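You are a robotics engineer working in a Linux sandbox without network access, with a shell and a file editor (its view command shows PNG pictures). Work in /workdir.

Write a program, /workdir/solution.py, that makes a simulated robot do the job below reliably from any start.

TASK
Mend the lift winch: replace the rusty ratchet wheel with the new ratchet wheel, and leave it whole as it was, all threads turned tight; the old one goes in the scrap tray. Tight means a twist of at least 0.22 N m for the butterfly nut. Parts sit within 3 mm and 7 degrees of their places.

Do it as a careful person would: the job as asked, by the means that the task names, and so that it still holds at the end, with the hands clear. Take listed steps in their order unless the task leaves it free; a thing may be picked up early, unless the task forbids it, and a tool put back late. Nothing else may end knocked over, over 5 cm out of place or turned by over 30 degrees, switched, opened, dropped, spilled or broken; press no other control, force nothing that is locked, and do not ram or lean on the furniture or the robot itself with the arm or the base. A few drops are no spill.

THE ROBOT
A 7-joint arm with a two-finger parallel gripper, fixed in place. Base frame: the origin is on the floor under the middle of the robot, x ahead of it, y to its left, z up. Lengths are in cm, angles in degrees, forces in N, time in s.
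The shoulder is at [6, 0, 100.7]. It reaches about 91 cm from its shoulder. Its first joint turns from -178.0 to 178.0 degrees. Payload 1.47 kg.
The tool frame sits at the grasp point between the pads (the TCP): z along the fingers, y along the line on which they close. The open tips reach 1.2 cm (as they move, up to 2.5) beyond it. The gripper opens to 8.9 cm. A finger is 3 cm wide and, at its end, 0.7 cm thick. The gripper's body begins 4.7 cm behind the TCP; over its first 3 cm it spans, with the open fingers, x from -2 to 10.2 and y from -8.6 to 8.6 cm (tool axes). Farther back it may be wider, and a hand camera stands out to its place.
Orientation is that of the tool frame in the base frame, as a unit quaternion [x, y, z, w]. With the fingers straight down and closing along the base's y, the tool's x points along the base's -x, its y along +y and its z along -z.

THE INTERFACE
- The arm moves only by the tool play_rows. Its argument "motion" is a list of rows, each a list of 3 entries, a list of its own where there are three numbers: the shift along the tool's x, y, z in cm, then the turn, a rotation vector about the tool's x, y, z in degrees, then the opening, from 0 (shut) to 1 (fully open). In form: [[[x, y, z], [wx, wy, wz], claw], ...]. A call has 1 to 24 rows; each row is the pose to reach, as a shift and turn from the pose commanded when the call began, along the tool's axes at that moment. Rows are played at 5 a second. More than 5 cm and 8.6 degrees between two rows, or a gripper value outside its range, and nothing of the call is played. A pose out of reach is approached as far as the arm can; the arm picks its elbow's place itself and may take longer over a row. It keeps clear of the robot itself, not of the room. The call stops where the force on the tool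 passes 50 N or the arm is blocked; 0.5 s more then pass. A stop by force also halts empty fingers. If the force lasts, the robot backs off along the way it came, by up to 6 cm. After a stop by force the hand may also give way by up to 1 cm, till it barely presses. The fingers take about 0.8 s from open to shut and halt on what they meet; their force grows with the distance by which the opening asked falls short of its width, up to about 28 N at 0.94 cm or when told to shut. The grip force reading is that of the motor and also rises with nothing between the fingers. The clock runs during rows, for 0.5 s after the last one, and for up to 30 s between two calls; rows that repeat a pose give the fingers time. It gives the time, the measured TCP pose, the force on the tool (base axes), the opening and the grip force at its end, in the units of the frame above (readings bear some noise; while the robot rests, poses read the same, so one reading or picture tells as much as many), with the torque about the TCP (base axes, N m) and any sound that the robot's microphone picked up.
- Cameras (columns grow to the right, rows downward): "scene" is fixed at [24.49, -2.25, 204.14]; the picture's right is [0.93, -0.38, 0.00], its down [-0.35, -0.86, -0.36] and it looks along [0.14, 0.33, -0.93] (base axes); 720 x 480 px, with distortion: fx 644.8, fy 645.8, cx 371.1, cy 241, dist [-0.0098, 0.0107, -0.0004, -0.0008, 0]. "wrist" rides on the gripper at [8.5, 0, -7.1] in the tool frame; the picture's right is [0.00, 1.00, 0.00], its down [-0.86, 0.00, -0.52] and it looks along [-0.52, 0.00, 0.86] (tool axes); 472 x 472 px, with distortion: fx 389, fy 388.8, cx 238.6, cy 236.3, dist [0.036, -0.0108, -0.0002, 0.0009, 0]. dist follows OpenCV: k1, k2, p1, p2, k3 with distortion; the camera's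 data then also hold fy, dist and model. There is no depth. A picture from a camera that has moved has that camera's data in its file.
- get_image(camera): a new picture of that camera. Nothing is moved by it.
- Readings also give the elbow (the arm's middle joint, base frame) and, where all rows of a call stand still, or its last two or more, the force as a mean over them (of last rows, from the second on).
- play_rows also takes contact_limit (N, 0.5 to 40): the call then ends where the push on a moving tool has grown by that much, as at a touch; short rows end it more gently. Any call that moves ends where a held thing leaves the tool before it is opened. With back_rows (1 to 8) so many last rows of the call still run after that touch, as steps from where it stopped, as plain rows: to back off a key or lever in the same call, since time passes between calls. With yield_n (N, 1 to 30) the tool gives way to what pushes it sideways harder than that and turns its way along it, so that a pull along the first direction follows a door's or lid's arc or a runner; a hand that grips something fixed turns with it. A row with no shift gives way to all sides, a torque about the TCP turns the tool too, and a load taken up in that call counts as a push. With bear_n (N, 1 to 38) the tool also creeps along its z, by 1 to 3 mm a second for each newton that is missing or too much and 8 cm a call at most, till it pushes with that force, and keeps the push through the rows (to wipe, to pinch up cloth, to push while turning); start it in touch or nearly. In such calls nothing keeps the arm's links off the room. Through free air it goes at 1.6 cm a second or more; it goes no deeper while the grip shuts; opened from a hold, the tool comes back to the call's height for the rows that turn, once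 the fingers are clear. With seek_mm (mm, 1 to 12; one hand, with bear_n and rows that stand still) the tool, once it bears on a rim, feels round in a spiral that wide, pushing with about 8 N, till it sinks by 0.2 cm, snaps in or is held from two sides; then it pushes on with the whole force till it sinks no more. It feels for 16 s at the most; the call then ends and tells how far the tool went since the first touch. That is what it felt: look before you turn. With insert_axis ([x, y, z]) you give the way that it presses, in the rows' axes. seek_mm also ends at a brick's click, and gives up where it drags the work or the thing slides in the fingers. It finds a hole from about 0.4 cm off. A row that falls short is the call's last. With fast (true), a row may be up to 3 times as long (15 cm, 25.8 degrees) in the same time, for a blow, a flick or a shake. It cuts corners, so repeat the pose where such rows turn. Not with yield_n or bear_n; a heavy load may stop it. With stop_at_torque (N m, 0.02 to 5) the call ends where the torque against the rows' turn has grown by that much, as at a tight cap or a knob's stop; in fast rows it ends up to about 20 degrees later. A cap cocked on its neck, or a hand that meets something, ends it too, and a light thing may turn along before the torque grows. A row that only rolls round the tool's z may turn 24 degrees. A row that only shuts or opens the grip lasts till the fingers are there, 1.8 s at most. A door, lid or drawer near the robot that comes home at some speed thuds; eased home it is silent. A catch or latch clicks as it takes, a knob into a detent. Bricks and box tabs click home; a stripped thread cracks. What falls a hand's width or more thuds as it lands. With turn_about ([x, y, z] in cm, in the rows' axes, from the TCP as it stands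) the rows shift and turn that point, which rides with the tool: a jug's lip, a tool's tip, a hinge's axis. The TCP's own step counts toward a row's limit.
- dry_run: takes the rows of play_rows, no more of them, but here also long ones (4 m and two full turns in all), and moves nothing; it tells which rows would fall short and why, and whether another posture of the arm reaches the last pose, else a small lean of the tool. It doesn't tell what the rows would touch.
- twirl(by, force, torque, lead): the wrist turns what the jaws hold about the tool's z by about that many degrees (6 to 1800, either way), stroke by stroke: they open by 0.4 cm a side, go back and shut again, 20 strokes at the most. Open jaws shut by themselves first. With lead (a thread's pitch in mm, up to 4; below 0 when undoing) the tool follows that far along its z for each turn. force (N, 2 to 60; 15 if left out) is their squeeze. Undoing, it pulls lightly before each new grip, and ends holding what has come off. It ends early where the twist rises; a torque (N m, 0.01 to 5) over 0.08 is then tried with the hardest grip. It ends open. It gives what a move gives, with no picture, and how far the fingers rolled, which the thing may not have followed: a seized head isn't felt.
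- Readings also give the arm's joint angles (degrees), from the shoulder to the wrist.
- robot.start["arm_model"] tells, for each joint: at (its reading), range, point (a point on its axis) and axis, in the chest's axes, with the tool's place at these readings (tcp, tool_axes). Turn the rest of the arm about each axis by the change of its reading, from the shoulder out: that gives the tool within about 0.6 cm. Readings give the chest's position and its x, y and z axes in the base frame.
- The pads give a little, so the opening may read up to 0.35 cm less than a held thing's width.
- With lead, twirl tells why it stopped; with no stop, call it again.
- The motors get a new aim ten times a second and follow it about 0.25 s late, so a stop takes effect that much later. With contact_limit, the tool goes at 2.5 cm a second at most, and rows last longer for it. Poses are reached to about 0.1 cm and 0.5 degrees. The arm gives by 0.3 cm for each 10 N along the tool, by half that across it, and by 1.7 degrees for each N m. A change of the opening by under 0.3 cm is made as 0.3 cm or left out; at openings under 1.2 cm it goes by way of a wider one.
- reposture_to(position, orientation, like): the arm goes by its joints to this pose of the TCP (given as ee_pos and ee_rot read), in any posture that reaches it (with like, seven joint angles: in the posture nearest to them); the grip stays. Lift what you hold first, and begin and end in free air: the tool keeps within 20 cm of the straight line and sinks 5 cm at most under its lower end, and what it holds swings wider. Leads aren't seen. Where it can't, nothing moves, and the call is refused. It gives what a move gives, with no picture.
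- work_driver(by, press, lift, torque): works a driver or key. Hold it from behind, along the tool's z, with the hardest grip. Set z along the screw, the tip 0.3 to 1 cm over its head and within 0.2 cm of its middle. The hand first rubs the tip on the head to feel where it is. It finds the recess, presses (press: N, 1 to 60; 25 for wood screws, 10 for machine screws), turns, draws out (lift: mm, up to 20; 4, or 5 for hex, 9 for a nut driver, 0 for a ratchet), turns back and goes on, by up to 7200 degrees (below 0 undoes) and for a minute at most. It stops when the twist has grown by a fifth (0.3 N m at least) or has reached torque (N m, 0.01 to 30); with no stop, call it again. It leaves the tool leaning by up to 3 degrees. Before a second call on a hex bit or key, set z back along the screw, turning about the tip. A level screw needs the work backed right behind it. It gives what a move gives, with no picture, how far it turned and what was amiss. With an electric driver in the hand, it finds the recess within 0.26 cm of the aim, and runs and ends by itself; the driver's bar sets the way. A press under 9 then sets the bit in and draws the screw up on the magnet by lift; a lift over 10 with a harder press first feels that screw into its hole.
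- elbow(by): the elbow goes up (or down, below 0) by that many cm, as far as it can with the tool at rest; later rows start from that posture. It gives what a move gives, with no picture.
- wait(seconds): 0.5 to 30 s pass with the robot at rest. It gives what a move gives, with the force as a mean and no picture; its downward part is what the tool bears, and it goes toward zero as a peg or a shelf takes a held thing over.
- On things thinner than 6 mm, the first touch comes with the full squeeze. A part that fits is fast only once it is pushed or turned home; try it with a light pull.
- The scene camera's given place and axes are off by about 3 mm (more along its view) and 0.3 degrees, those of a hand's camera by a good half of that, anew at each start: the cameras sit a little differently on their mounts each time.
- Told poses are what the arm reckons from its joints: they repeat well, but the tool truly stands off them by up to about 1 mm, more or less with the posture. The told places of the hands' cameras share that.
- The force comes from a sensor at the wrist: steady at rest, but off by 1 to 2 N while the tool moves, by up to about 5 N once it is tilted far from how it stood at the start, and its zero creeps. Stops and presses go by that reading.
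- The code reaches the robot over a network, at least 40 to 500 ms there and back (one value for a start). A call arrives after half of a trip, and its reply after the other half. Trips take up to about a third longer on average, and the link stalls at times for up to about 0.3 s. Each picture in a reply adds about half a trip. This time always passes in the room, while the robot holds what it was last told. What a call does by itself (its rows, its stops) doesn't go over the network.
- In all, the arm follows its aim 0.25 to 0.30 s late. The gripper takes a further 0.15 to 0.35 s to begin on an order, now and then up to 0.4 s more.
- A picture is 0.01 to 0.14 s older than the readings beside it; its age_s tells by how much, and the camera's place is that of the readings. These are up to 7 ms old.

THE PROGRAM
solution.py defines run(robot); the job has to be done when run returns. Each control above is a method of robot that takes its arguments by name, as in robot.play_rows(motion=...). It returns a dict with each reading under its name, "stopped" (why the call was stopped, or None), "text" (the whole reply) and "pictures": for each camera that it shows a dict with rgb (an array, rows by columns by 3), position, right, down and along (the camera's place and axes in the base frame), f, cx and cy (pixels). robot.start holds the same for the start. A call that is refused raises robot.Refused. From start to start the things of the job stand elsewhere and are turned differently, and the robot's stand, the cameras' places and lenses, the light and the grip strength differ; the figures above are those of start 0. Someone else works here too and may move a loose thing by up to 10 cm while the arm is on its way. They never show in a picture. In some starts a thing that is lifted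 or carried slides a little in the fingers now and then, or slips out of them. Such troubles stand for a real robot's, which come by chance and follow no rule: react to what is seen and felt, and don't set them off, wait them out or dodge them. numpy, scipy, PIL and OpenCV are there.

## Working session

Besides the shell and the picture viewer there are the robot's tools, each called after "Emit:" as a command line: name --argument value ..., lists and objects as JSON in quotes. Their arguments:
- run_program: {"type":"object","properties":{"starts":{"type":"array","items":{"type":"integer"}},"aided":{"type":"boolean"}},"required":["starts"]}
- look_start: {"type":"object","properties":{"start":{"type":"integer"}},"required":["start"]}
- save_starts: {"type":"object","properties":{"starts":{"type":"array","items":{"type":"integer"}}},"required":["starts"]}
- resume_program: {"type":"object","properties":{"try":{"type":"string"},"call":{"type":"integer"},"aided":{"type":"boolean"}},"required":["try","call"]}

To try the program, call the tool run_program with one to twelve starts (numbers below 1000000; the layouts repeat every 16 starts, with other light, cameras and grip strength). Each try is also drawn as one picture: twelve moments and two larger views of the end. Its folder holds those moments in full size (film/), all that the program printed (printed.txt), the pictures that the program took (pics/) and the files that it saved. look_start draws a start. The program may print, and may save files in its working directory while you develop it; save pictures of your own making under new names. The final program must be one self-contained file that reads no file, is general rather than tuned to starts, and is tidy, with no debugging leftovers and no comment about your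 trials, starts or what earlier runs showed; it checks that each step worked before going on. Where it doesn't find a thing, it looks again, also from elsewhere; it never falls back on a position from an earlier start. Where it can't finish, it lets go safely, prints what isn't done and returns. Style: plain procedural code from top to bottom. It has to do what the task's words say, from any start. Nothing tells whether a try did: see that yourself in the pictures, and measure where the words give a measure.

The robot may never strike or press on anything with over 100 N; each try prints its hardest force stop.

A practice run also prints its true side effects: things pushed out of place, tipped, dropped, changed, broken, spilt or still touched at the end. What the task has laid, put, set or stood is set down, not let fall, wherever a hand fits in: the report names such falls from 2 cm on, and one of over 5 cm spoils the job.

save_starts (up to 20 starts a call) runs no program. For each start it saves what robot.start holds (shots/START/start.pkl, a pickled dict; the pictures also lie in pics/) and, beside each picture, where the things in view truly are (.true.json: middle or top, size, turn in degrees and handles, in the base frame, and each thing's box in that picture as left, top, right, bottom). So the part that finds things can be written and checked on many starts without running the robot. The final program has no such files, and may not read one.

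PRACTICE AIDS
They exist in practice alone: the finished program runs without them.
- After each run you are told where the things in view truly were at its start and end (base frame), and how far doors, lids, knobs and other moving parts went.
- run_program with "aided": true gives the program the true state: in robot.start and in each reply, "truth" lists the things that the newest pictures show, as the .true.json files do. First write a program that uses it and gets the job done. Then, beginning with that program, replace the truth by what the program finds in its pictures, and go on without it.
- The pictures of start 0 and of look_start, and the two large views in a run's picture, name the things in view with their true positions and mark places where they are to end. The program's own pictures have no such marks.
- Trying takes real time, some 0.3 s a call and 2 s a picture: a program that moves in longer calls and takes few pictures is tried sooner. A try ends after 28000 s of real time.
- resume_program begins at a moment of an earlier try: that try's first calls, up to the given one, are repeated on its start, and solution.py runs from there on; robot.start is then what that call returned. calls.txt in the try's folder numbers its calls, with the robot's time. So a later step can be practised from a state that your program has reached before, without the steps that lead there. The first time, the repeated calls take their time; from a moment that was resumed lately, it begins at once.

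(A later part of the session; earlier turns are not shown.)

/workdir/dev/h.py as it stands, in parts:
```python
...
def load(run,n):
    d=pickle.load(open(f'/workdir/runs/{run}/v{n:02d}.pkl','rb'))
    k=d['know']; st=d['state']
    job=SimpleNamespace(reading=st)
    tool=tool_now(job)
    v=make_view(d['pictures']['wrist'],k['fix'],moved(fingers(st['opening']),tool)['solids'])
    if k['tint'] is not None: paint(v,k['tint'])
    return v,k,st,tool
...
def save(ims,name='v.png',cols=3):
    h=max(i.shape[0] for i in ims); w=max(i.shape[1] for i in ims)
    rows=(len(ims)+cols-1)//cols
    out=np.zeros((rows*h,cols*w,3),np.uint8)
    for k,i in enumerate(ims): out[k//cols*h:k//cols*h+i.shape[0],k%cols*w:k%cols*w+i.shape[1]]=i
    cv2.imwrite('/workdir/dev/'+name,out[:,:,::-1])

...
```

Emit:
run_program --starts '[130,131,132,133,134,135,136,137,138,139,140,141]' --aided false

```text
start 130: the program ran to its end; ended at 814 s after 380 calls; force stops 0; side effects: none; picture: runs/023_start130/film.png
truly, at the start (base frame, cm): new ratchet wheel middle [26.8, 48.9, 75.1], turned -24.0 degrees; ratchet guard middle [38.6, 32.1, 78.9], turned -45.0 degrees; winch crank middle [34.2, 36.5, 83.4], turned -45.0 degrees; butterfly nut middle [40.7, 30.0, 80.9], turned -45.0 degrees; butterfly nut middle [37.5, 33.2, 83.9], turned -45.0 degrees; scrap top [55.9, 17.7, 74.4], turned -45.0 degrees; scrap tray middle [55.9, 17.7, 75.4], turned -45.0 degrees
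truly, at the end (base frame, cm): ratchet guard middle [38.6, 32.2, 78.9], turned -45.0 degrees; winch crank middle [34.3, 36.6, 83.4], turned -47.0 degrees; butterfly nut middle [40.7, 30.0, 80.9], turned -95.0 degrees; butterfly nut middle [37.5, 33.2, 83.9], turned -64.0 degrees; rusty ratchet wheel middle [55.9, 17.5, 75.5], turned -90.0 degrees; scrap top [55.9, 17.7, 74.4], turned -45.0 degrees; scrap tray middle [55.9, 17.7, 75.4], turned -45.0 degrees; leaflet middle [62.1, 52.8, 87.3], turned -41.0 degrees
Beginning the step anew: the guard's nut slipped out of the fingers.
Beginning the step anew: the fingers missed the guard's nut.
Beginning the step anew: the fingers missed the guard's nut.
The new wheel is in, the rusty one is in the tray, and both nuts are tight.

start 131: the program ran to its end; ended at 708 s after 341 calls; force stops 0; side effects: none; picture: runs/023_start131/film.png
truly, at the start (base frame, cm): new ratchet wheel middle [23.0, 50.4, 75.1], turned 164.0 degrees; ratchet guard middle [38.6, 39.2, 78.9], turned -45.0 degrees; winch crank middle [34.2, 43.6, 83.4], turned -45.0 degrees; butterfly nut middle [40.7, 37.0, 80.9], turned -45.0 degrees; butterfly nut middle [37.5, 40.3, 83.9], turned -45.0 degrees; scrap top [55.9, 24.7, 74.4], turned -45.0 degrees
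truly, at the end (base frame, cm): ratchet guard middle [38.7, 39.2, 78.9], turned -45.0 degrees; winch crank middle [34.3, 43.7, 83.4], turned -47.0 degrees; butterfly nut middle [40.7, 37.0, 80.9], turned 36.0 degrees; butterfly nut middle [37.5, 40.3, 83.9], turned -92.0 degrees; rusty ratchet wheel middle [55.9, 24.8, 75.5], turned -90.0 degrees; scrap top [55.9, 24.7, 74.4], turned -45.0 degrees; leaflet middle [62.9, 55.1, 87.3], turned -43.0 degrees; scrap tray middle [55.9, 24.7, 75.4], turned -45.0 degrees
Beginning the step anew: the fingers missed the new wheel.
The new wheel is in, the rusty one is in the tray, and both nuts are tight.

start 132: the program ran to its end; ended at 795 s after 343 calls; force stops 0; side effects: none; picture: runs/023_start132/film.png
truly, at the start (base frame, cm): new ratchet wheel middle [41.9, 49.6, 75.1], turned -177.0 degrees; ratchet guard middle [45.7, 32.1, 78.9], turned -45.0 degrees; winch crank middle [41.3, 36.5, 83.4], turned -45.0 degrees; butterfly nut middle [47.8, 30.0, 80.9], turned -45.0 degrees; butterfly nut middle [44.6, 33.2, 83.9], turned -45.0 degrees; scrap top [62.9, 17.7, 74.4], turned -45.0 degrees; scrap tray middle [62.9, 17.7, 75.4], turned -45.0 degrees
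truly, at the end (base frame, cm): ratchet guard middle [45.7, 32.1, 78.9], turned -45.0 degrees; winch crank middle [41.4, 36.6, 83.4], turned -47.0 degrees; butterfly nut middle [47.8, 30.0, 80.9], turned 74.0 degrees; butterfly nut middle [44.6, 33.2, 83.9], turned 93.0 degrees; rusty ratchet wheel middle [62.9, 17.6, 75.5], turned -90.0 degrees; scrap top [62.9, 17.7, 74.4], turned -45.0 degrees; leaflet middle [71.0, 43.6, 87.3], turned -48.0 degrees; scrap tray middle [62.9, 17.7, 75.4], turned -45.0 degrees
The new wheel is in, the rusty one is in the tray, and both nuts are tight.

start 133: the program ran to its end; ended at 809 s after 422 calls; force stops 0; side effects: none; picture: runs/023_start133/film.png
truly, at the start (base frame, cm): new ratchet wheel middle [25.3, 40.5, 75.1], turned 78.0 degrees; ratchet guard middle [42.1, 28.6, 78.9], turned -45.0 degrees; winch crank middle [37.7, 33.0, 83.4], turned -45.0 degrees; butterfly nut middle [44.3, 26.4, 80.9], turned -45.0 degrees; butterfly nut middle [41.0, 29.7, 83.9], turned -45.0 degrees; scrap top [59.4, 14.1, 74.4], turned -45.0 degrees; scrap tray middle [59.4, 14.1, 75.4], turned -45.0 degrees; leaflet middle [71.2, 36.1, 87.3], turned -48.0 degrees
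truly, at the end (base frame, cm): ratchet guard middle [42.2, 28.6, 78.9], turned -45.0 degrees; winch crank middle [37.8, 33.1, 83.4], turned -47.0 degrees; butterfly nut middle [44.3, 26.4, 80.9], turned 3.0 degrees; butterfly nut middle [41.0, 29.7, 83.9], turned -71.0 degrees; rusty ratchet wheel middle [59.4, 14.1, 75.5], turned -75.0 degrees; scrap top [59.4, 14.1, 74.4], turned -45.0 degrees; leaflet middle [71.2, 36.1, 87.3], turned -48.0 degrees; scrap tray middle [59.4, 14.1, 75.4], turned -45.0 degrees
The new wheel is in, the rusty one is in the tray, and both nuts are tight.

start 134: the program ran to its end; ended at 745 s after 376 calls; force stops 0; side effects: none; picture: runs/023_start134/film.png
truly, at the start (base frame, cm): new ratchet wheel middle [66.3, -17.6, 75.1], turned -78.0 degrees; ratchet guard middle [35.6, -35.1, 78.9], turned -135.0 degrees; winch crank middle [40.1, -30.6, 83.4], turned -135.0 degrees; butterfly nut middle [33.5, -37.2, 80.9], turned -135.0 degrees; butterfly nut middle [36.8, -33.9, 83.9], turned -135.0 degrees; scrap top [21.2, -52.3, 74.4], turned -135.0 degrees; scrap tray middle [21.2, -52.3, 75.4], turned -135.0 degrees
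truly, at the end (base frame, cm): ratchet guard middle [35.7, -35.0, 78.9], turned -135.0 degrees; winch crank middle [40.1, -30.7, 83.4], turned -137.0 degrees; butterfly nut middle [33.5, -37.2, 80.9], turned -16.0 degrees; butterfly nut middle [36.8, -33.9, 83.9], turned 21.0 degrees; rusty ratchet wheel middle [21.2, -52.4, 75.5], turned -165.0 degrees; scrap top [21.2, -52.3, 74.4], turned -135.0 degrees; scrap tray middle [21.2, -52.3, 75.4], turned -135.0 degrees; leaflet middle [43.4, -69.6, 87.3], turned -128.0 degrees
The new wheel is in, the rusty one is in the tray, and both nuts are tight.

start 135: the program ran to its end; ended at 701 s after 333 calls; force stops 0; side effects: none; picture: runs/023_start135/film.png
truly, at the start (base frame, cm): new ratchet wheel middle [54.0, 53.1, 75.1], turned 151.0 degrees; ratchet guard middle [49.2, 42.7, 78.9], turned -45.0 degrees; winch crank middle [44.8, 47.1, 83.4], turned -45.0 degrees; butterfly nut middle [51.3, 40.6, 80.9], turned -45.0 degrees; butterfly nut middle [48.1, 43.8, 83.9], turned -45.0 degrees; scrap top [66.5, 28.3, 74.4], turned -45.0 degrees; scrap tray middle [66.5, 28.3, 75.4], turned -45.0 degrees
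truly, at the end (base frame, cm): ratchet guard middle [49.3, 42.7, 78.9], turned -45.0 degrees; winch crank middle [44.9, 47.2, 83.4], turned -47.0 degrees; butterfly nut middle [51.3, 40.6, 80.9], turned 84.0 degrees; butterfly nut middle [48.1, 43.8, 83.9], turned -63.0 degrees; rusty ratchet wheel middle [66.4, 28.3, 75.5], turned -60.0 degrees; scrap tray middle [66.5, 28.3, 75.4], turned -45.0 degrees; leaflet middle [75.6, 59.2, 87.3], turned -55.0 degrees
The new wheel is in, the rusty one is in the tray, and both nuts are tight.

start 136: the program ran to its end; ended at 770 s after 334 calls; force stops 0; side effects: none; picture: runs/023_start136/film.png
truly, at the start (base frame, cm): new ratchet wheel middle [40.7, 45.3, 75.1], turned 134.0 degrees; ratchet guard middle [52.8, 39.2, 78.9], turned -45.0 degrees; winch crank middle [48.3, 43.6, 83.4], turned -45.0 degrees; butterfly nut middle [54.9, 37.0, 80.9], turned -45.0 degrees; butterfly nut middle [51.6, 40.3, 83.9], turned -45.0 degrees; scrap top [70.0, 24.7, 74.4], turned -45.0 degrees
truly, at the end (base frame, cm): ratchet guard middle [52.8, 39.1, 78.9], turned -45.0 degrees; winch crank middle [48.4, 43.7, 83.4], turned -47.0 degrees; butterfly nut middle [54.9, 37.0, 80.9], turned 77.0 degrees; butterfly nut middle [51.6, 40.3, 83.9], turned 2.0 degrees; rusty ratchet wheel middle [69.9, 24.7, 75.5], turned -75.0 degrees; scrap top [70.0, 24.7, 74.4], turned -45.0 degrees; leaflet middle [75.5, 49.1, 87.3], turned -32.0 degrees; scrap tray middle [70.0, 24.7, 75.4], turned -45.0 degrees
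The new wheel is in, the rusty one is in the tray, and both nuts are tight.

start 137: the program ran to its end; ended at 939 s after 435 calls; force stops 0; side effects: none; picture: runs/023_start137/film.png
truly, at the start (base frame, cm): new ratchet wheel middle [52.4, 44.2, 75.1], turned 89.0 degrees; ratchet guard middle [42.1, 42.7, 78.9], turned -45.0 degrees; winch crank middle [37.7, 47.1, 83.4], turned -45.0 degrees; butterfly nut middle [44.3, 40.6, 80.9], turned -45.0 degrees; butterfly nut middle [41.0, 43.8, 83.9], turned -45.0 degrees; scrap top [59.4, 28.3, 74.4], turned -45.0 degrees; scrap tray middle [59.4, 28.3, 75.4], turned -45.0 degrees; leaflet middle [57.9, 66.3, 87.3], turned -38.0 degrees
truly, at the end (base frame, cm): ratchet guard middle [42.1, 42.8, 78.9], turned -45.0 degrees; winch crank middle [37.8, 47.2, 83.4], turned -47.0 degrees; butterfly nut middle [44.3, 40.6, 80.9], turned 89.0 degrees; butterfly nut middle [41.0, 43.8, 83.9], turned -59.0 degrees; rusty ratchet wheel middle [59.5, 28.2, 75.5], turned -60.0 degrees; scrap top [59.4, 28.3, 74.4], turned -45.0 degrees; leaflet middle [57.9, 66.3, 87.3], turned -38.0 degrees; scrap tray middle [59.4, 28.3, 75.4], turned -45.0 degrees
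Beginning the step anew: the crank slipped out of the fingers.
Beginning the step anew: the fingers missed the guard's nut.
Beginning the step anew: the crank's nut slipped out of the fingers.
Beginning the step anew: the crank's nut had to be stood up first.
Beginning the step anew: the crank's nut had to be stood up first.
The new wheel is in, the rusty one is in the tray, and both nuts are tight.

start 138: the program ran to its end; ended at 1054 s after 458 calls; force stops 0; side effects: none; picture: runs/023_start138/film.png
truly, at the start (base frame, cm): new ratchet wheel middle [62.6, 6.5, 75.1], turned 143.0 degrees; ratchet guard middle [60.0, -9.6, 78.9], turned -90.0 degrees; winch crank middle [60.0, -3.3, 83.4], turned -90.0 degrees; butterfly nut middle [60.0, -12.6, 80.9], turned -90.0 degrees; butterfly nut middle [60.0, -8.0, 83.9], turned -90.0 degrees; scrap top [62.0, -32.0, 74.4], turned -90.0 degrees; scrap tray middle [62.0, -32.0, 75.4], turned -90.0 degrees
truly, at the end (base frame, cm): ratchet guard middle [60.1, -9.5, 78.9], turned -90.0 degrees; winch crank middle [60.1, -3.4, 83.4], turned -92.0 degrees; butterfly nut middle [60.0, -12.6, 80.9], turned 29.0 degrees; butterfly nut middle [60.0, -8.0, 83.9], turned 61.0 degrees; rusty ratchet wheel middle [62.0, -32.0, 75.5], turned -105.0 degrees; scrap top [62.0, -32.0, 74.4], turned -90.0 degrees; leaflet middle [82.7, -8.1, 87.3], turned -90.0 degrees; scrap tray middle [62.0, -32.0, 75.4], turned -90.0 degrees
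Beginning the step anew: the ratchet guard slipped out of the fingers.
Beginning the step anew: the ratchet guard had to be pushed free first.
Beginning the step anew: the ratchet guard had to be pushed free first.
Beginning the step anew: the ratchet guard had to be pushed free first.
Beginning the step anew: the guard's nut slipped out of the fingers.
The new wheel is in, the rusty one is in the tray, and both nuts are tight.

start 139: the program ran to its end; ended at 794 s after 353 calls; force stops 0; side effects: none; picture: runs/023_start139/film.png
truly, at the start (base frame, cm): new ratchet wheel middle [38.7, 51.9, 75.1], turned -96.0 degrees; ratchet guard middle [45.7, 32.1, 78.9], turned -45.0 degrees; winch crank middle [41.3, 36.5, 83.4], turned -45.0 degrees; butterfly nut middle [47.8, 30.0, 80.9], turned -45.0 degrees; butterfly nut middle [44.6, 33.2, 83.9], turned -45.0 degrees; scrap top [62.9, 17.7, 74.4], turned -45.0 degrees
truly, at the end (base frame, cm): ratchet guard middle [45.7, 32.2, 78.9], turned -45.0 degrees; winch crank middle [41.4, 36.6, 83.4], turned -47.0 degrees; butterfly nut middle [47.8, 30.0, 80.9], turned 78.0 degrees; butterfly nut middle [44.6, 33.2, 83.9], turned 52.0 degrees; rusty ratchet wheel middle [63.1, 17.7, 75.5], turned -75.0 degrees; scrap top [62.9, 17.7, 74.4], turned -45.0 degrees; scrap tray middle [62.9, 17.7, 75.4], turned -45.0 degrees; leaflet middle [65.4, 56.9, 87.3], turned -48.0 degrees
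The new wheel is in, the rusty one is in the tray, and both nuts are tight.

start 140: the program ran to its end; ended at 745 s after 327 calls; force stops 0; side effects: none; picture: runs/023_start140/film.png
truly, at the start (base frame, cm): new ratchet wheel middle [29.7, 61.1, 75.1], turned -81.0 degrees; ratchet guard middle [49.2, 49.8, 78.9], turned -45.0 degrees; winch crank middle [44.8, 54.2, 83.4], turned -45.0 degrees; butterfly nut middle [51.3, 47.6, 80.9], turned -45.0 degrees; butterfly nut middle [48.1, 50.9, 83.9], turned -45.0 degrees; rusty ratchet wheel middle [48.1, 50.9, 79.1], turned -45.0 degrees; scrap top [66.5, 35.3, 74.4], turned -45.0 degrees; ninth clamp trigger middle [-19.4, 36.9, 71.6], slid to -0.0 (shut 0.0, open 0.6)
truly, at the end (base frame, cm): ratchet guard middle [49.2, 49.8, 78.9], turned -45.0 degrees; winch crank middle [44.9, 54.3, 83.4], turned -47.0 degrees; butterfly nut middle [51.3, 47.6, 80.9], turned 88.0 degrees; butterfly nut middle [48.1, 50.9, 83.9], turned -60.0 degrees; rusty ratchet wheel middle [66.6, 35.4, 75.5], turned -75.0 degrees; scrap top [66.5, 35.3, 74.4], turned -45.0 degrees; leaflet middle [70.4, 64.2, 87.3], turned -61.0 degrees; scrap tray middle [66.5, 35.3, 75.4], turned -45.0 degrees
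truly, parts that move: ninth clamp trigger slides from 0 (shut) to 6 (open) mm: -0 at the start, -0 to -0 on the way, -0 at the end
The new wheel is in, the rusty one is in the tray, and both nuts are tight.

start 141: the program ran to its end; ended at 751 s after 351 calls; force stops 0; side effects: none; picture: runs/023_start141/film.png
truly, at the start (base frame, cm): new ratchet wheel middle [38.3, 39.5, 75.1], turned 51.0 degrees; ratchet guard middle [49.2, 42.7, 78.9], turned -45.0 degrees; winch crank middle [44.8, 47.1, 83.4], turned -45.0 degrees; butterfly nut middle [51.3, 40.6, 80.9], turned -45.0 degrees; butterfly nut middle [48.1, 43.8, 83.9], turned -45.0 degrees; scrap top [66.5, 28.3, 74.4], turned -45.0 degrees
truly, at the end (base frame, cm): ratchet guard middle [49.2, 42.7, 78.9], turned -45.0 degrees; winch crank middle [44.9, 47.2, 83.4], turned -47.0 degrees; butterfly nut middle [51.3, 40.6, 80.9], turned 85.0 degrees; butterfly nut middle [48.1, 43.8, 83.9], turned -64.0 degrees; rusty ratchet wheel middle [66.5, 28.3, 75.5], turned -60.0 degrees; scrap top [66.5, 28.3, 74.4], turned -45.0 degrees; scrap tray middle [66.5, 28.3, 75.4], turned -45.0 degrees; leaflet middle [82.2, 58.3, 87.3], turned -44.0 degrees
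The new wheel is in, the rusty one is in the tray, and both nuts are tight.
```

View /workdir/runs/023_start138/film.png

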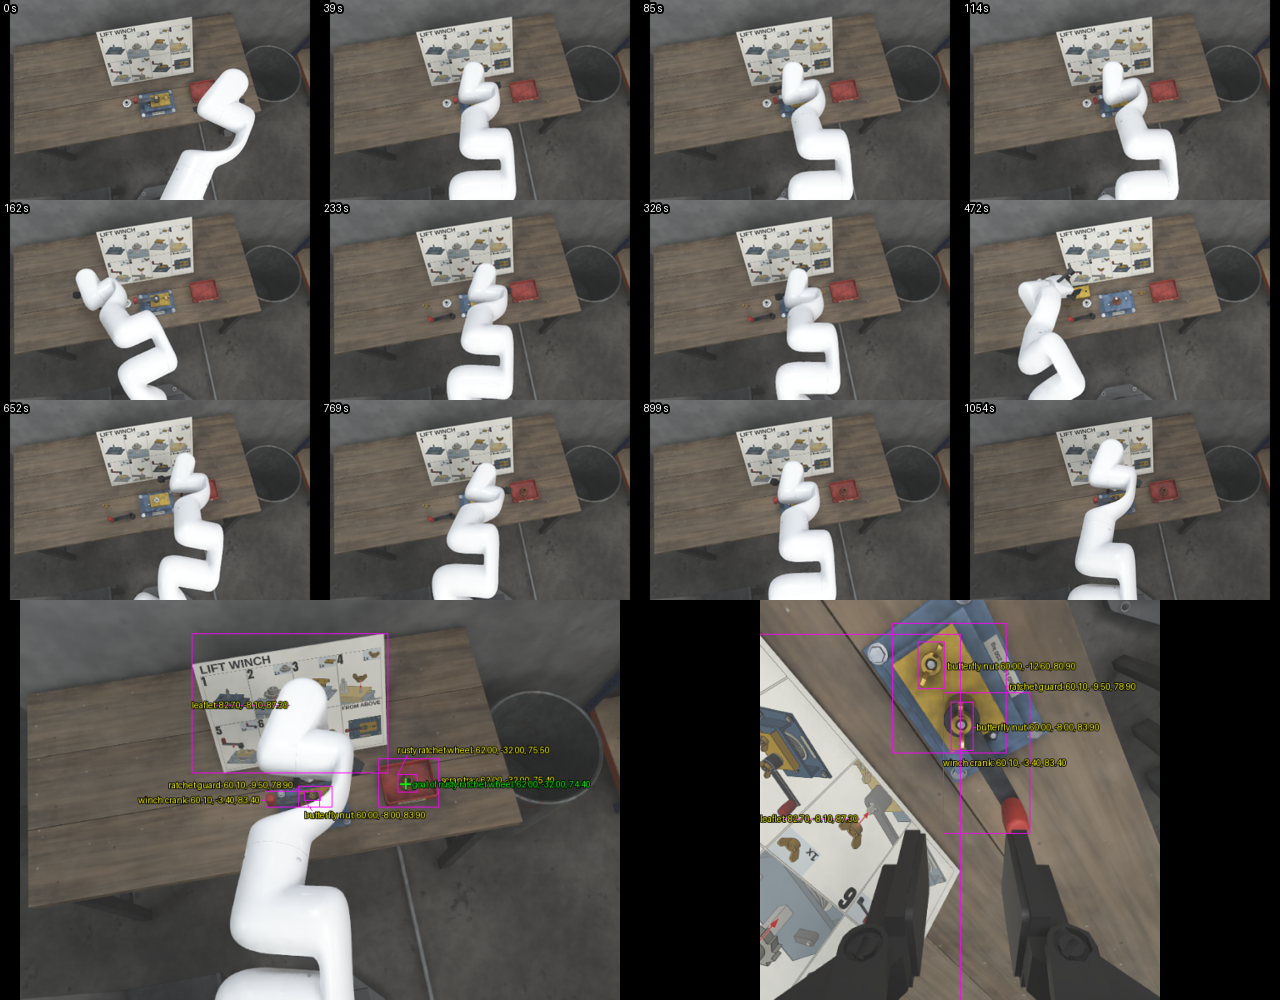

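```bash
cd /workdir/runs/023_start138 && ls . film | head -50; cat printed.txt; head -5 calls.txt; tail -25 calls.txt
```

```text
.:
calls.txt
film
film.png
pics
printed.txt
solution.py

film:
00_0s.png
01_39s.png
02_85s.png
03_114s.png
04_162s.png
05_233s.png
06_326s.png
07_472s.png
08_652s.png
09_769s.png
10_899s.png
11_1054s.png
Beginning the step anew: the ratchet guard slipped out of the fingers.
Beginning the step anew: the ratchet guard had to be pushed free first.
Beginning the step anew: the ratchet guard had to be pushed free first.
Beginning the step anew: the ratchet guard had to be pushed free first.
Beginning the step anew: the guard's nut slipped out of the fingers.
The new wheel is in, the rusty one is in the tray, and both nuts are tight.
1 3.0 s play_rows
2 3.2 s get_image
3 10.0 s play_rows
4 11.3 s play_rows
5 12.4 s elbow
434 1018.6 s play_rows
435 1023.4 s play_rows
436 1030.0 s play_rows
437 1031.0 s play_rows
438 1032.0 s play_rows
439 1033.0 s play_rows
440 1034.0 s play_rows
441 1035.0 s play_rows
442 1036.1 s play_rows
443 1037.1 s play_rows
444 1038.1 s play_rows
445 1039.1 s play_rows
446 1040.2 s play_rows
447 1041.2 s play_rows
448 1042.2 s play_rows
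449 1043.2 s play_rows
450 1044.2 s play_rows
451 1045.2 s play_rows
452 1046.3 s play_rows
453 1047.7 s play_rows
454 1049.5 s play_rows
455 1050.7 s play_rows
456 1050.9 s get_image
457 1052.6 s play_rows
458 1053.8 s play_rows
```

```bash
cd /workdir/runs && ls 023_start130/pics | head -8; for d in 023_start1*; do echo $d $(ls $d/pics/*wrist*.png | wc -l) $(cmp $d/solution.py ../solution.py && echo same); done
python3 - <<'E'
from PIL import Image, ImageDraw
import glob
ds=sorted(glob.glob('/workdir/runs/023_start1*'))
W=Image.new('RGB',(4*400,3*400))
for k,d in enumerate(ds):
    im=Image.open(d+'/film.png').convert('RGB').crop((760,600,1160,1000))
    ImageDraw.Draw(im).text((4,385),d[-3:],fill=(0,255,0))
    W.paste(im,(400*(k%4),400*(k//4)))
W.save('/workdir/dev/ends023.png')
E
```

```text
000_scene.json
000_scene.png
000_wrist.json
000_wrist.png
002_scene.json
002_scene.png
007_wrist.json
007_wrist.png
023_start130 41 same
023_start131 32 same
023_start132 29 same
023_start133 34 same
023_start134 30 same
023_start135 30 same
023_start136 28 same
023_start137 48 same
023_start138 48 same
023_start139 29 same
023_start140 28 same
023_start141 30 same
```

View /workdir/dev/ends023.png

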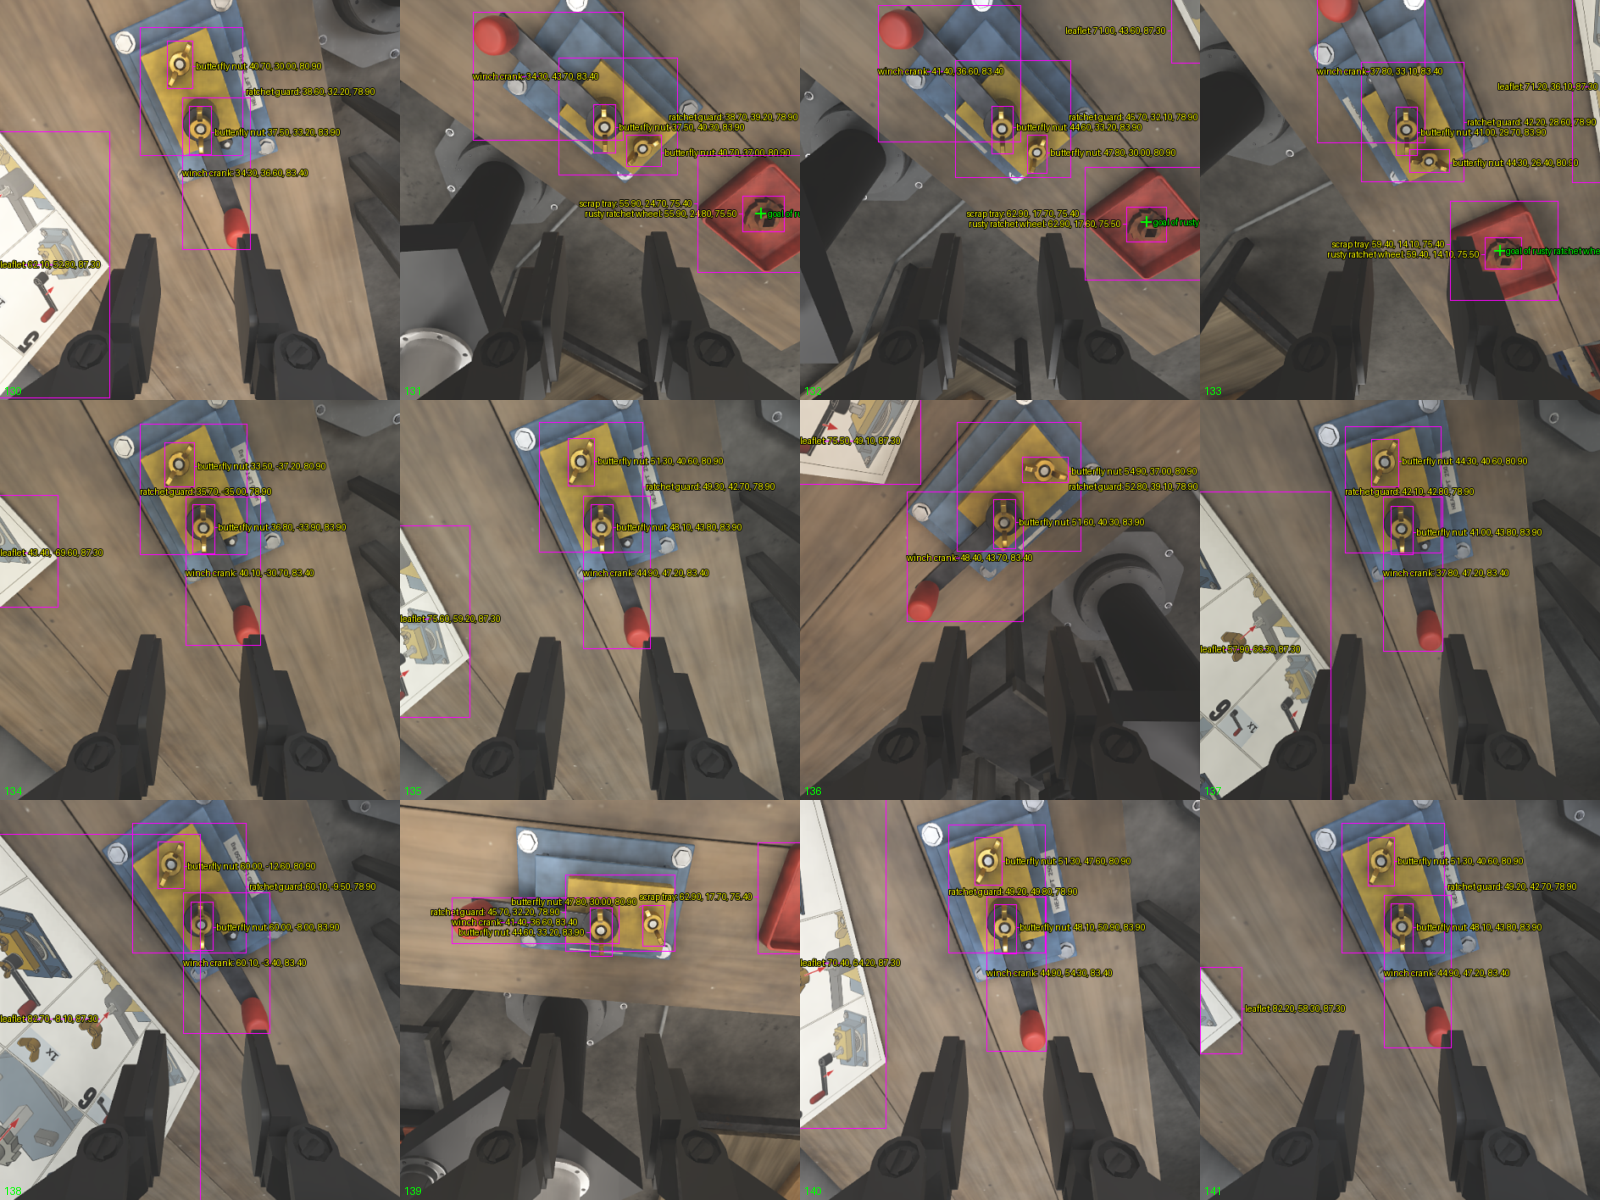

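```bash
cd /workdir/runs && cat 023_start130/pics/007_wrist.json; python3 - <<'E'
from PIL import Image, ImageDraw
import glob, json, numpy as np, cv2
sp={130:(37.5,33.2),131:(37.5,40.3),132:(44.6,33.2),133:(41.0,29.7),134:(36.8,-33.9),135:(48.1,43.8),136:(51.6,40.3),137:(41.0,43.8),138:(60,-8),139:(44.6,33.2),140:(48.1,50.9),141:(48.1,43.8)}
W=Image.new('RGB',(6*260,2*260))
for k,(s,xy) in enumerate(sp.items()):
    best=None
    for f in sorted(glob.glob(f'/workdir/runs/023_start{s}/pics/*wrist.png')):
        j=json.load(open(f[:-3]+'json'))
        d=np.array([*xy,79.3])-j['position']
        z=d@j['along']; u=j['f']*(d@j['right'])/z+j['cx']; v=j['f']*(d@j['down'])/z+j['cy']
        if not (5<z<24 and 120<u<350 and 100<v<330): continue
        im=np.array(Image.open(f).convert('RGB'))
        r=int(3.0*j['f']/z)
        c=im[max(int(v)-r,0):int(v)+r,max(int(u)-r,0):int(u)+r]
        h=cv2.cvtColor(c,cv2.COLOR_RGB2HSV)
        yellow=((h[...,0]>17)&(h[...,0]<32)&(h[...,1]>130)).mean()
        if yellow<0.02: best=(f,Image.fromarray(im).crop((u-1.5*r,v-1.5*r,u+1.5*r,v+1.5*r)).resize((260,260)))
    im=best[1]; ImageDraw.Draw(im).text((4,4),f'{s} {best[0][-13:-10]}',fill=(0,255,0))
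    W.paste(im,(260*(k%6),260*(k//6)))
W.save('/workdir/dev/wheels023.png')
E
```

```text
{"position": [44.08, 39.23, 112.62], "right": [0.7085, -0.7058, 0.0018], "down": [-0.6046, -0.6057, 0.5173], "along": [-0.364, -0.3676, -0.8558], "f": 389.0, "cx": 238.6, "cy": 236.3, "fy": 388.8, "dist": [0.036, -0.0108, -0.0002, 0.0009, 0], "model": "radial", "age_s": 0.029}
```

View /workdir/dev/wheels023.png

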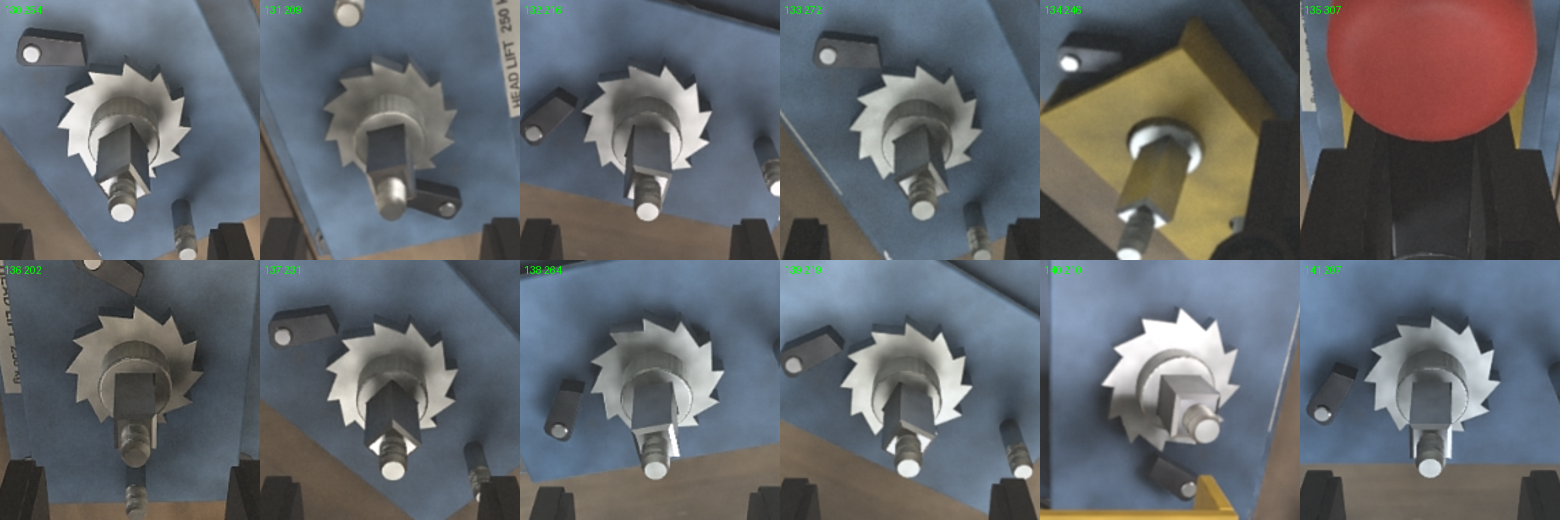

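```bash
cd /workdir/runs && python3 - <<'E'
from PIL import Image, ImageDraw
import glob
W=Image.new('RGB',(6*260,2*260))
for r,(s,lo,hi) in enumerate(((134,190,247),(135,175,235))):
    fs=[f for f in sorted(glob.glob(f'/workdir/runs/023_start{s}/pics/*wrist.png')) if lo<int(f[-13:-10])<hi][-6:]
    for k,f in enumerate(fs):
        im=Image.open(f).convert('RGB').resize((260,260)); ImageDraw.Draw(im).text((4,4),f'{s} {f[-13:-10]}',fill=(0,255,0))
        W.paste(im,(260*k,260*r))
W.save('/workdir/dev/wheels023b.png')
E
```

```text
(no output)
```

View /workdir/dev/wheels023b.png

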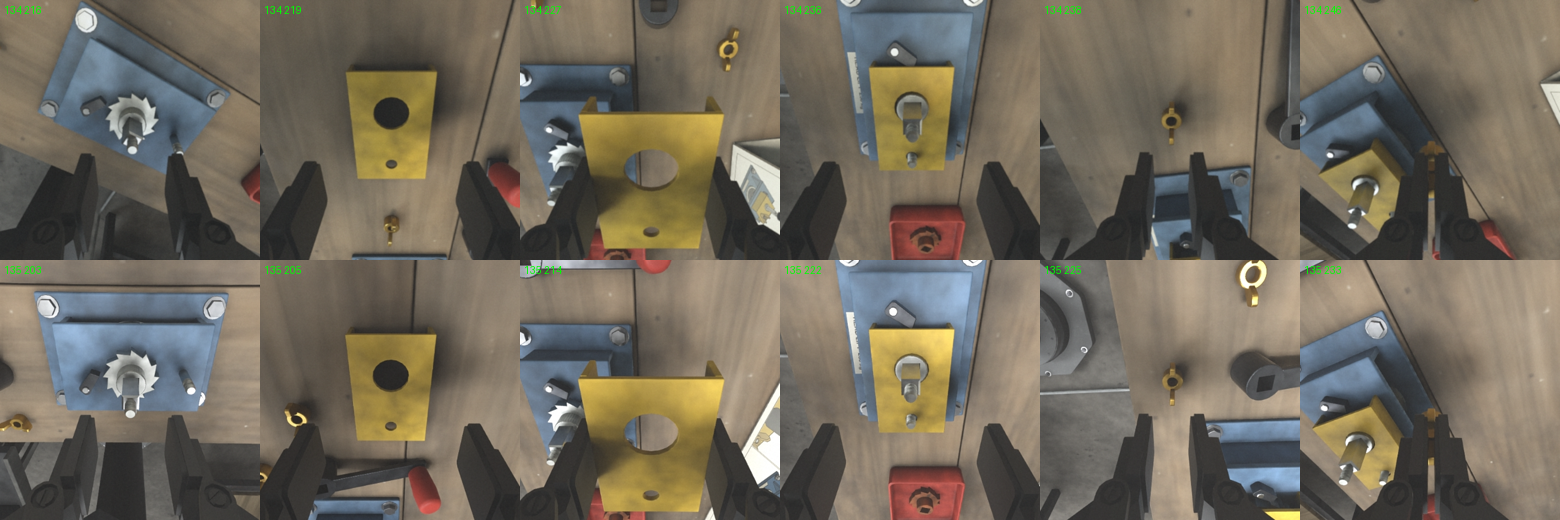

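Emit:
run_program --starts '[142,143,144,145,146,147,148,149,150,151,152,153]' --aided false

```text
start 142: the program ran to its end; ended at 816 s after 347 calls; force stops 0; side effects: none; picture: runs/024_start142/film.png
truly, at the start (base frame, cm): new ratchet wheel middle [25.8, 49.7, 75.1], turned -19.0 degrees; ratchet guard middle [45.7, 39.2, 78.9], turned -45.0 degrees; winch crank middle [41.3, 43.6, 83.4], turned -45.0 degrees; butterfly nut middle [47.8, 37.0, 80.9], turned -45.0 degrees; butterfly nut middle [44.6, 40.3, 83.9], turned -45.0 degrees; scrap top [62.9, 24.7, 74.4], turned -45.0 degrees
truly, at the end (base frame, cm): ratchet guard middle [45.7, 39.2, 78.9], turned -45.0 degrees; winch crank middle [41.4, 43.7, 83.4], turned -47.0 degrees; butterfly nut middle [47.8, 37.0, 80.9], turned 83.0 degrees; butterfly nut middle [44.6, 40.3, 83.9], turned -64.0 degrees; rusty ratchet wheel middle [63.0, 24.8, 75.5], turned -60.0 degrees; scrap top [62.9, 24.7, 74.4], turned -45.0 degrees; scrap tray middle [62.9, 24.7, 75.4], turned -45.0 degrees; leaflet middle [71.7, 57.5, 87.3], turned -44.0 degrees
Beginning the step anew: the fingers missed the crank's nut.
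The new wheel is in, the rusty one is in the tray, and both nuts are tight.

start 143: the program ran to its end; ended at 796 s after 357 calls; force stops 0; side effects: none; picture: runs/024_start143/film.png
truly, at the start (base frame, cm): new ratchet wheel middle [58.6, 17.3, 75.1], turned 53.0 degrees; ratchet guard middle [65.0, 0.4, 78.9], turned -90.0 degrees; winch crank middle [65.0, 6.7, 83.4], turned -90.0 degrees; butterfly nut middle [65.0, -2.6, 80.9], turned -90.0 degrees; butterfly nut middle [65.0, 2.0, 83.9], turned -90.0 degrees; scrap top [67.0, -22.0, 74.4], turned -90.0 degrees
truly, at the end (base frame, cm): ratchet guard middle [65.0, 0.5, 78.9], turned -90.0 degrees; winch crank middle [65.1, 6.6, 83.4], turned -92.0 degrees; butterfly nut middle [65.0, -2.6, 80.9], turned 22.0 degrees; butterfly nut middle [65.0, 2.0, 83.9], turned -108.0 degrees; rusty ratchet wheel middle [67.0, -22.2, 75.5], turned -120.0 degrees; scrap top [67.0, -22.0, 74.4], turned -90.0 degrees; scrap tray middle [67.0, -22.0, 75.4], turned -90.0 degrees; leaflet middle [90.3, -17.6, 87.3], turned -97.0 degrees
The new wheel is in, the rusty one is in the tray, and both nuts are tight.

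start 144: the program ran to its end; ended at 895 s after 375 calls; force stops 0; side effects: none; picture: runs/024_start144/film.png
truly, at the start (base frame, cm): new ratchet wheel middle [24.9, 45.4, 75.1], turned 178.0 degrees; ratchet guard middle [38.6, 39.2, 78.9], turned -45.0 degrees; winch crank middle [34.2, 43.6, 83.4], turned -45.0 degrees; butterfly nut middle [40.7, 37.0, 80.9], turned -45.0 degrees; butterfly nut middle [37.5, 40.3, 83.9], turned -45.0 degrees; scrap top [55.9, 24.7, 74.4], turned -45.0 degrees; scrap tray middle [55.9, 24.7, 75.4], turned -45.0 degrees
truly, at the end (base frame, cm): ratchet guard middle [38.7, 39.2, 78.9], turned -45.0 degrees; winch crank middle [34.3, 43.7, 83.4], turned -47.0 degrees; butterfly nut middle [40.7, 37.0, 80.9], turned -89.0 degrees; butterfly nut middle [37.5, 40.3, 83.9], turned -58.0 degrees; rusty ratchet wheel middle [55.8, 24.8, 75.5], turned -93.0 degrees; scrap top [55.9, 24.7, 74.4], turned -45.0 degrees; leaflet middle [56.3, 62.0, 87.3], turned -55.0 degrees; scrap tray middle [55.9, 24.7, 75.4], turned -45.0 degrees
Beginning the step anew: the crank isn't on its seat.
Beginning the step anew: the crank isn't on its seat.
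Beginning the step anew: the fingers missed the crank's nut.
The new wheel is in, the rusty one is in the tray, and both nuts are tight.

start 145: the program ran to its end; ended at 701 s after 333 calls; force stops 0; side effects: none; picture: runs/024_start145/film.png
truly, at the start (base frame, cm): new ratchet wheel middle [33.5, 52.5, 75.1], turned -9.0 degrees; ratchet guard middle [49.2, 35.6, 78.9], turned -45.0 degrees; winch crank middle [44.8, 40.1, 83.4], turned -45.0 degrees; butterfly nut middle [51.3, 33.5, 80.9], turned -45.0 degrees; butterfly nut middle [48.1, 36.8, 83.9], turned -45.0 degrees; scrap top [66.5, 21.2, 74.4], turned -45.0 degrees
truly, at the end (base frame, cm): ratchet guard middle [49.2, 35.7, 78.9], turned -45.0 degrees; winch crank middle [44.9, 40.1, 83.4], turned -47.0 degrees; butterfly nut middle [51.3, 33.5, 80.9], turned 79.0 degrees; butterfly nut middle [48.1, 36.8, 83.9], turned 111.0 degrees; rusty ratchet wheel middle [66.5, 21.1, 75.5], turned -75.0 degrees; scrap top [66.5, 21.2, 74.4], turned -45.0 degrees; leaflet middle [75.2, 41.9, 87.3], turned -36.0 degrees; scrap tray middle [66.5, 21.2, 75.4], turned -45.0 degrees
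The new wheel is in, the rusty one is in the tray, and both nuts are tight.

start 146: the program ran to its end; ended at 769 s after 375 calls; force stops 0; side effects: none; picture: runs/024_start146/film.png
truly, at the start (base frame, cm): new ratchet wheel middle [26.8, 48.9, 75.1], turned -24.0 degrees; ratchet guard middle [38.6, 32.1, 78.9], turned -45.0 degrees; winch crank middle [34.2, 36.5, 83.4], turned -45.0 degrees; butterfly nut middle [40.7, 30.0, 80.9], turned -45.0 degrees; butterfly nut middle [37.5, 33.2, 83.9], turned -45.0 degrees; scrap top [55.9, 17.7, 74.4], turned -45.0 degrees; scrap tray middle [55.9, 17.7, 75.4], turned -45.0 degrees
truly, at the end (base frame, cm): ratchet guard middle [38.6, 32.1, 78.9], turned -45.0 degrees; winch crank middle [34.3, 36.6, 83.4], turned -47.0 degrees; butterfly nut middle [40.7, 30.0, 80.9], turned 80.0 degrees; butterfly nut middle [37.5, 33.2, 83.9], turned -64.0 degrees; scrap tray middle [55.9, 17.7, 75.4], turned -45.0 degrees; leaflet middle [62.1, 52.8, 87.3], turned -41.0 degrees
Beginning the step anew: the ratchet guard slipped out of the fingers.
Beginning the step anew: the ratchet guard slipped out of the fingers.
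The new wheel is in, the rusty one is in the tray, and both nuts are tight.

start 147: the program ran to its end; ended at 829 s after 329 calls; force stops 0; side effects: none; picture: runs/024_start147/film.png
truly, at the start (base frame, cm): new ratchet wheel middle [23.0, 50.4, 75.1], turned 164.0 degrees; ratchet guard middle [38.6, 39.2, 78.9], turned -45.0 degrees; winch crank middle [34.2, 43.6, 83.4], turned -45.0 degrees; butterfly nut middle [40.7, 37.0, 80.9], turned -45.0 degrees; butterfly nut middle [37.5, 40.3, 83.9], turned -45.0 degrees; scrap top [55.9, 24.7, 74.4], turned -45.0 degrees; scrap tray middle [55.9, 24.7, 75.4], turned -45.0 degrees
truly, at the end (base frame, cm): ratchet guard middle [38.6, 39.2, 78.9], turned -45.0 degrees; winch crank middle [34.3, 43.7, 83.4], turned -47.0 degrees; butterfly nut middle [40.7, 37.0, 80.9], turned -92.0 degrees; butterfly nut middle [37.5, 40.3, 83.9], turned -59.0 degrees; rusty ratchet wheel middle [56.0, 24.6, 75.5], turned -90.0 degrees; scrap top [55.9, 24.7, 74.4], turned -45.0 degrees; leaflet middle [62.9, 55.1, 87.3], turned -43.0 degrees; scrap tray middle [55.9, 24.7, 75.4], turned -45.0 degrees
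The new wheel is in, the rusty one is in the tray, and both nuts are tight.

start 148: the program ran to its end; ended at 721 s after 334 calls; force stops 0; side effects: none; picture: runs/024_start148/film.png
truly, at the start (base frame, cm): new ratchet wheel middle [41.9, 49.6, 75.1], turned -177.0 degrees; ratchet guard middle [45.7, 32.1, 78.9], turned -45.0 degrees; winch crank middle [41.3, 36.5, 83.4], turned -45.0 degrees; butterfly nut middle [47.8, 30.0, 80.9], turned -45.0 degrees; butterfly nut middle [44.6, 33.2, 83.9], turned -45.0 degrees; scrap top [62.9, 17.7, 74.4], turned -45.0 degrees; leaflet middle [71.0, 43.6, 87.3], turned -48.0 degrees; scrap tray middle [62.9, 17.7, 75.4], turned -45.0 degrees
truly, at the end (base frame, cm): ratchet guard middle [45.8, 32.1, 78.9], turned -45.0 degrees; winch crank middle [41.4, 36.6, 83.4], turned -47.0 degrees; butterfly nut middle [47.8, 30.0, 80.9], turned -102.0 degrees; butterfly nut middle [44.6, 33.2, 83.9], turned 110.0 degrees; rusty ratchet wheel middle [62.9, 17.6, 75.5], turned -76.0 degrees; scrap top [62.9, 17.7, 74.4], turned -45.0 degrees; leaflet middle [71.0, 43.6, 87.3], turned -48.0 degrees; scrap tray middle [62.9, 17.7, 75.4], turned -45.0 degrees
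Beginning the step anew: the ratchet guard slipped out of the fingers.
The new wheel is in, the rusty one is in the tray, and both nuts are tight.

start 149: the program ran to its end; ended at 752 s after 349 calls; force stops 0; side effects: none; picture: runs/024_start149/film.png
truly, at the start (base frame, cm): new ratchet wheel middle [25.3, 40.5, 75.1], turned 78.0 degrees; ratchet guard middle [42.1, 28.6, 78.9], turned -45.0 degrees; winch crank middle [37.7, 33.0, 83.4], turned -45.0 degrees; butterfly nut middle [44.3, 26.4, 80.9], turned -45.0 degrees; butterfly nut middle [41.0, 29.7, 83.9], turned -45.0 degrees; scrap top [59.4, 14.1, 74.4], turned -45.0 degrees; scrap tray middle [59.4, 14.1, 75.4], turned -45.0 degrees
truly, at the end (base frame, cm): ratchet guard middle [42.2, 28.6, 78.9], turned -45.0 degrees; winch crank middle [37.8, 33.0, 83.4], turned -47.0 degrees; butterfly nut middle [44.3, 26.4, 80.9], turned -5.0 degrees; butterfly nut middle [41.0, 29.7, 83.9], turned -70.0 degrees; rusty ratchet wheel middle [59.4, 14.0, 75.5], turned -75.0 degrees; scrap top [59.4, 14.1, 74.4], turned -45.0 degrees; leaflet middle [71.2, 36.1, 87.3], turned -48.0 degrees; scrap tray middle [59.4, 14.1, 75.4], turned -45.0 degrees
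The new wheel is in, the rusty one is in the tray, and both nuts are tight.

start 150: the program ran to its end; ended at 759 s after 355 calls; force stops 0; side effects: none; picture: runs/024_start150/film.png
truly, at the start (base frame, cm): new ratchet wheel middle [66.3, -17.6, 75.1], turned -78.0 degrees; ratchet guard middle [35.7, -35.1, 78.9], turned -135.0 degrees; winch crank middle [40.1, -30.6, 83.4], turned -135.0 degrees; butterfly nut middle [33.5, -37.2, 80.9], turned -135.0 degrees; butterfly nut middle [36.8, -33.9, 83.9], turned -135.0 degrees; scrap top [21.2, -52.3, 74.4], turned -135.0 degrees
truly, at the end (base frame, cm): ratchet guard middle [35.8, -35.1, 78.9], turned -135.0 degrees; winch crank middle [40.1, -30.7, 83.4], turned -137.0 degrees; butterfly nut middle [33.5, -37.2, 80.9], turned 168.0 degrees; butterfly nut middle [36.8, -33.9, 83.9], turned 22.0 degrees; rusty ratchet wheel middle [21.1, -52.3, 75.5], turned -165.0 degrees; scrap top [21.2, -52.3, 74.4], turned -135.0 degrees; scrap tray middle [21.2, -52.3, 75.4], turned -135.0 degrees; leaflet middle [43.4, -69.6, 87.3], turned -128.0 degrees
Beginning the step anew: the fingers missed the ratchet guard.
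The new wheel is in, the rusty one is in the tray, and both nuts are tight.

start 151: the program ran to its end; ended at 909 s after 420 calls; force stops 0; side effects: none; picture: runs/024_start151/film.png
truly, at the start (base frame, cm): new ratchet wheel middle [54.0, 53.1, 75.1], turned 151.0 degrees; ratchet guard middle [49.2, 42.7, 78.9], turned -45.0 degrees; winch crank middle [44.8, 47.1, 83.4], turned -45.0 degrees; butterfly nut middle [51.3, 40.6, 80.9], turned -45.0 degrees; butterfly nut middle [48.1, 43.8, 83.9], turned -45.0 degrees; scrap top [66.5, 28.3, 74.4], turned -45.0 degrees; scrap tray middle [66.5, 28.3, 75.4], turned -45.0 degrees
truly, at the end (base frame, cm): ratchet guard middle [49.2, 42.7, 78.9], turned -45.0 degrees; winch crank middle [44.9, 47.2, 83.4], turned -47.0 degrees; butterfly nut middle [51.3, 40.6, 80.9], turned 81.0 degrees; butterfly nut middle [48.1, 43.8, 83.9], turned -64.0 degrees; leaflet middle [75.6, 59.2, 87.3], turned -55.0 degrees
Beginning the step anew: the crank's nut slipped out of the fingers.
Beginning the step anew: the crank slipped out of the fingers.
Beginning the step anew: the crank slipped out of the fingers.
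Beginning the step anew: the crank slipped out of the fingers.
Beginning the step anew: the crank had to be stood up first.
The new wheel is in, the rusty one is in the tray, and both nuts are tight.

start 152: the program ran to its end; ended at 779 s after 339 calls; force stops 0; side effects: none; picture: runs/024_start152/film.png
truly, at the start (base frame, cm): new ratchet wheel middle [40.7, 45.3, 75.1], turned 134.0 degrees; ratchet guard middle [52.8, 39.2, 78.9], turned -45.0 degrees; winch crank middle [48.3, 43.6, 83.4], turned -45.0 degrees; butterfly nut middle [54.9, 37.0, 80.9], turned -45.0 degrees; butterfly nut middle [51.6, 40.3, 83.9], turned -45.0 degrees; scrap top [70.0, 24.7, 74.4], turned -45.0 degrees
truly, at the end (base frame, cm): ratchet guard middle [52.7, 39.2, 78.9], turned -45.0 degrees; winch crank middle [48.4, 43.7, 83.4], turned -47.0 degrees; butterfly nut middle [54.9, 37.0, 80.9], turned 79.0 degrees; butterfly nut middle [51.6, 40.3, 83.9], turned 111.0 degrees; rusty ratchet wheel middle [70.1, 24.8, 75.5], turned -75.0 degrees; scrap top [70.0, 24.7, 74.4], turned -45.0 degrees; leaflet middle [75.5, 49.1, 87.3], turned -32.0 degrees; scrap tray middle [70.0, 24.7, 75.4], turned -45.0 degrees
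The new wheel is in, the rusty one is in the tray, and both nuts are tight.

start 153: the program ran to its end; ended at 713 s after 335 calls; force stops 0; side effects: none; picture: runs/024_start153/film.png
truly, at the start (base frame, cm): new ratchet wheel middle [52.4, 44.2, 75.1], turned 89.0 degrees; ratchet guard middle [42.2, 42.7, 78.9], turned -45.0 degrees; winch crank middle [37.7, 47.1, 83.4], turned -45.0 degrees; butterfly nut middle [44.3, 40.6, 80.9], turned -45.0 degrees; butterfly nut middle [41.0, 43.8, 83.9], turned -45.0 degrees; scrap top [59.4, 28.3, 74.4], turned -45.0 degrees; scrap tray middle [59.4, 28.3, 75.4], turned -45.0 degrees
truly, at the end (base frame, cm): ratchet guard middle [42.1, 42.7, 78.9], turned -45.0 degrees; winch crank middle [37.8, 47.2, 83.4], turned -47.0 degrees; butterfly nut middle [44.3, 40.6, 80.9], turned -91.0 degrees; butterfly nut middle [41.0, 43.8, 83.9], turned -101.0 degrees; rusty ratchet wheel middle [59.4, 28.2, 75.5], turned -75.0 degrees; scrap top [59.4, 28.3, 74.4], turned -45.0 degrees; leaflet middle [57.9, 66.3, 87.3], turned -38.0 degrees; scrap tray middle [59.4, 28.3, 75.4], turned -45.0 degrees
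The new wheel is in, the rusty one is in the tray, and both nuts are tight.
```

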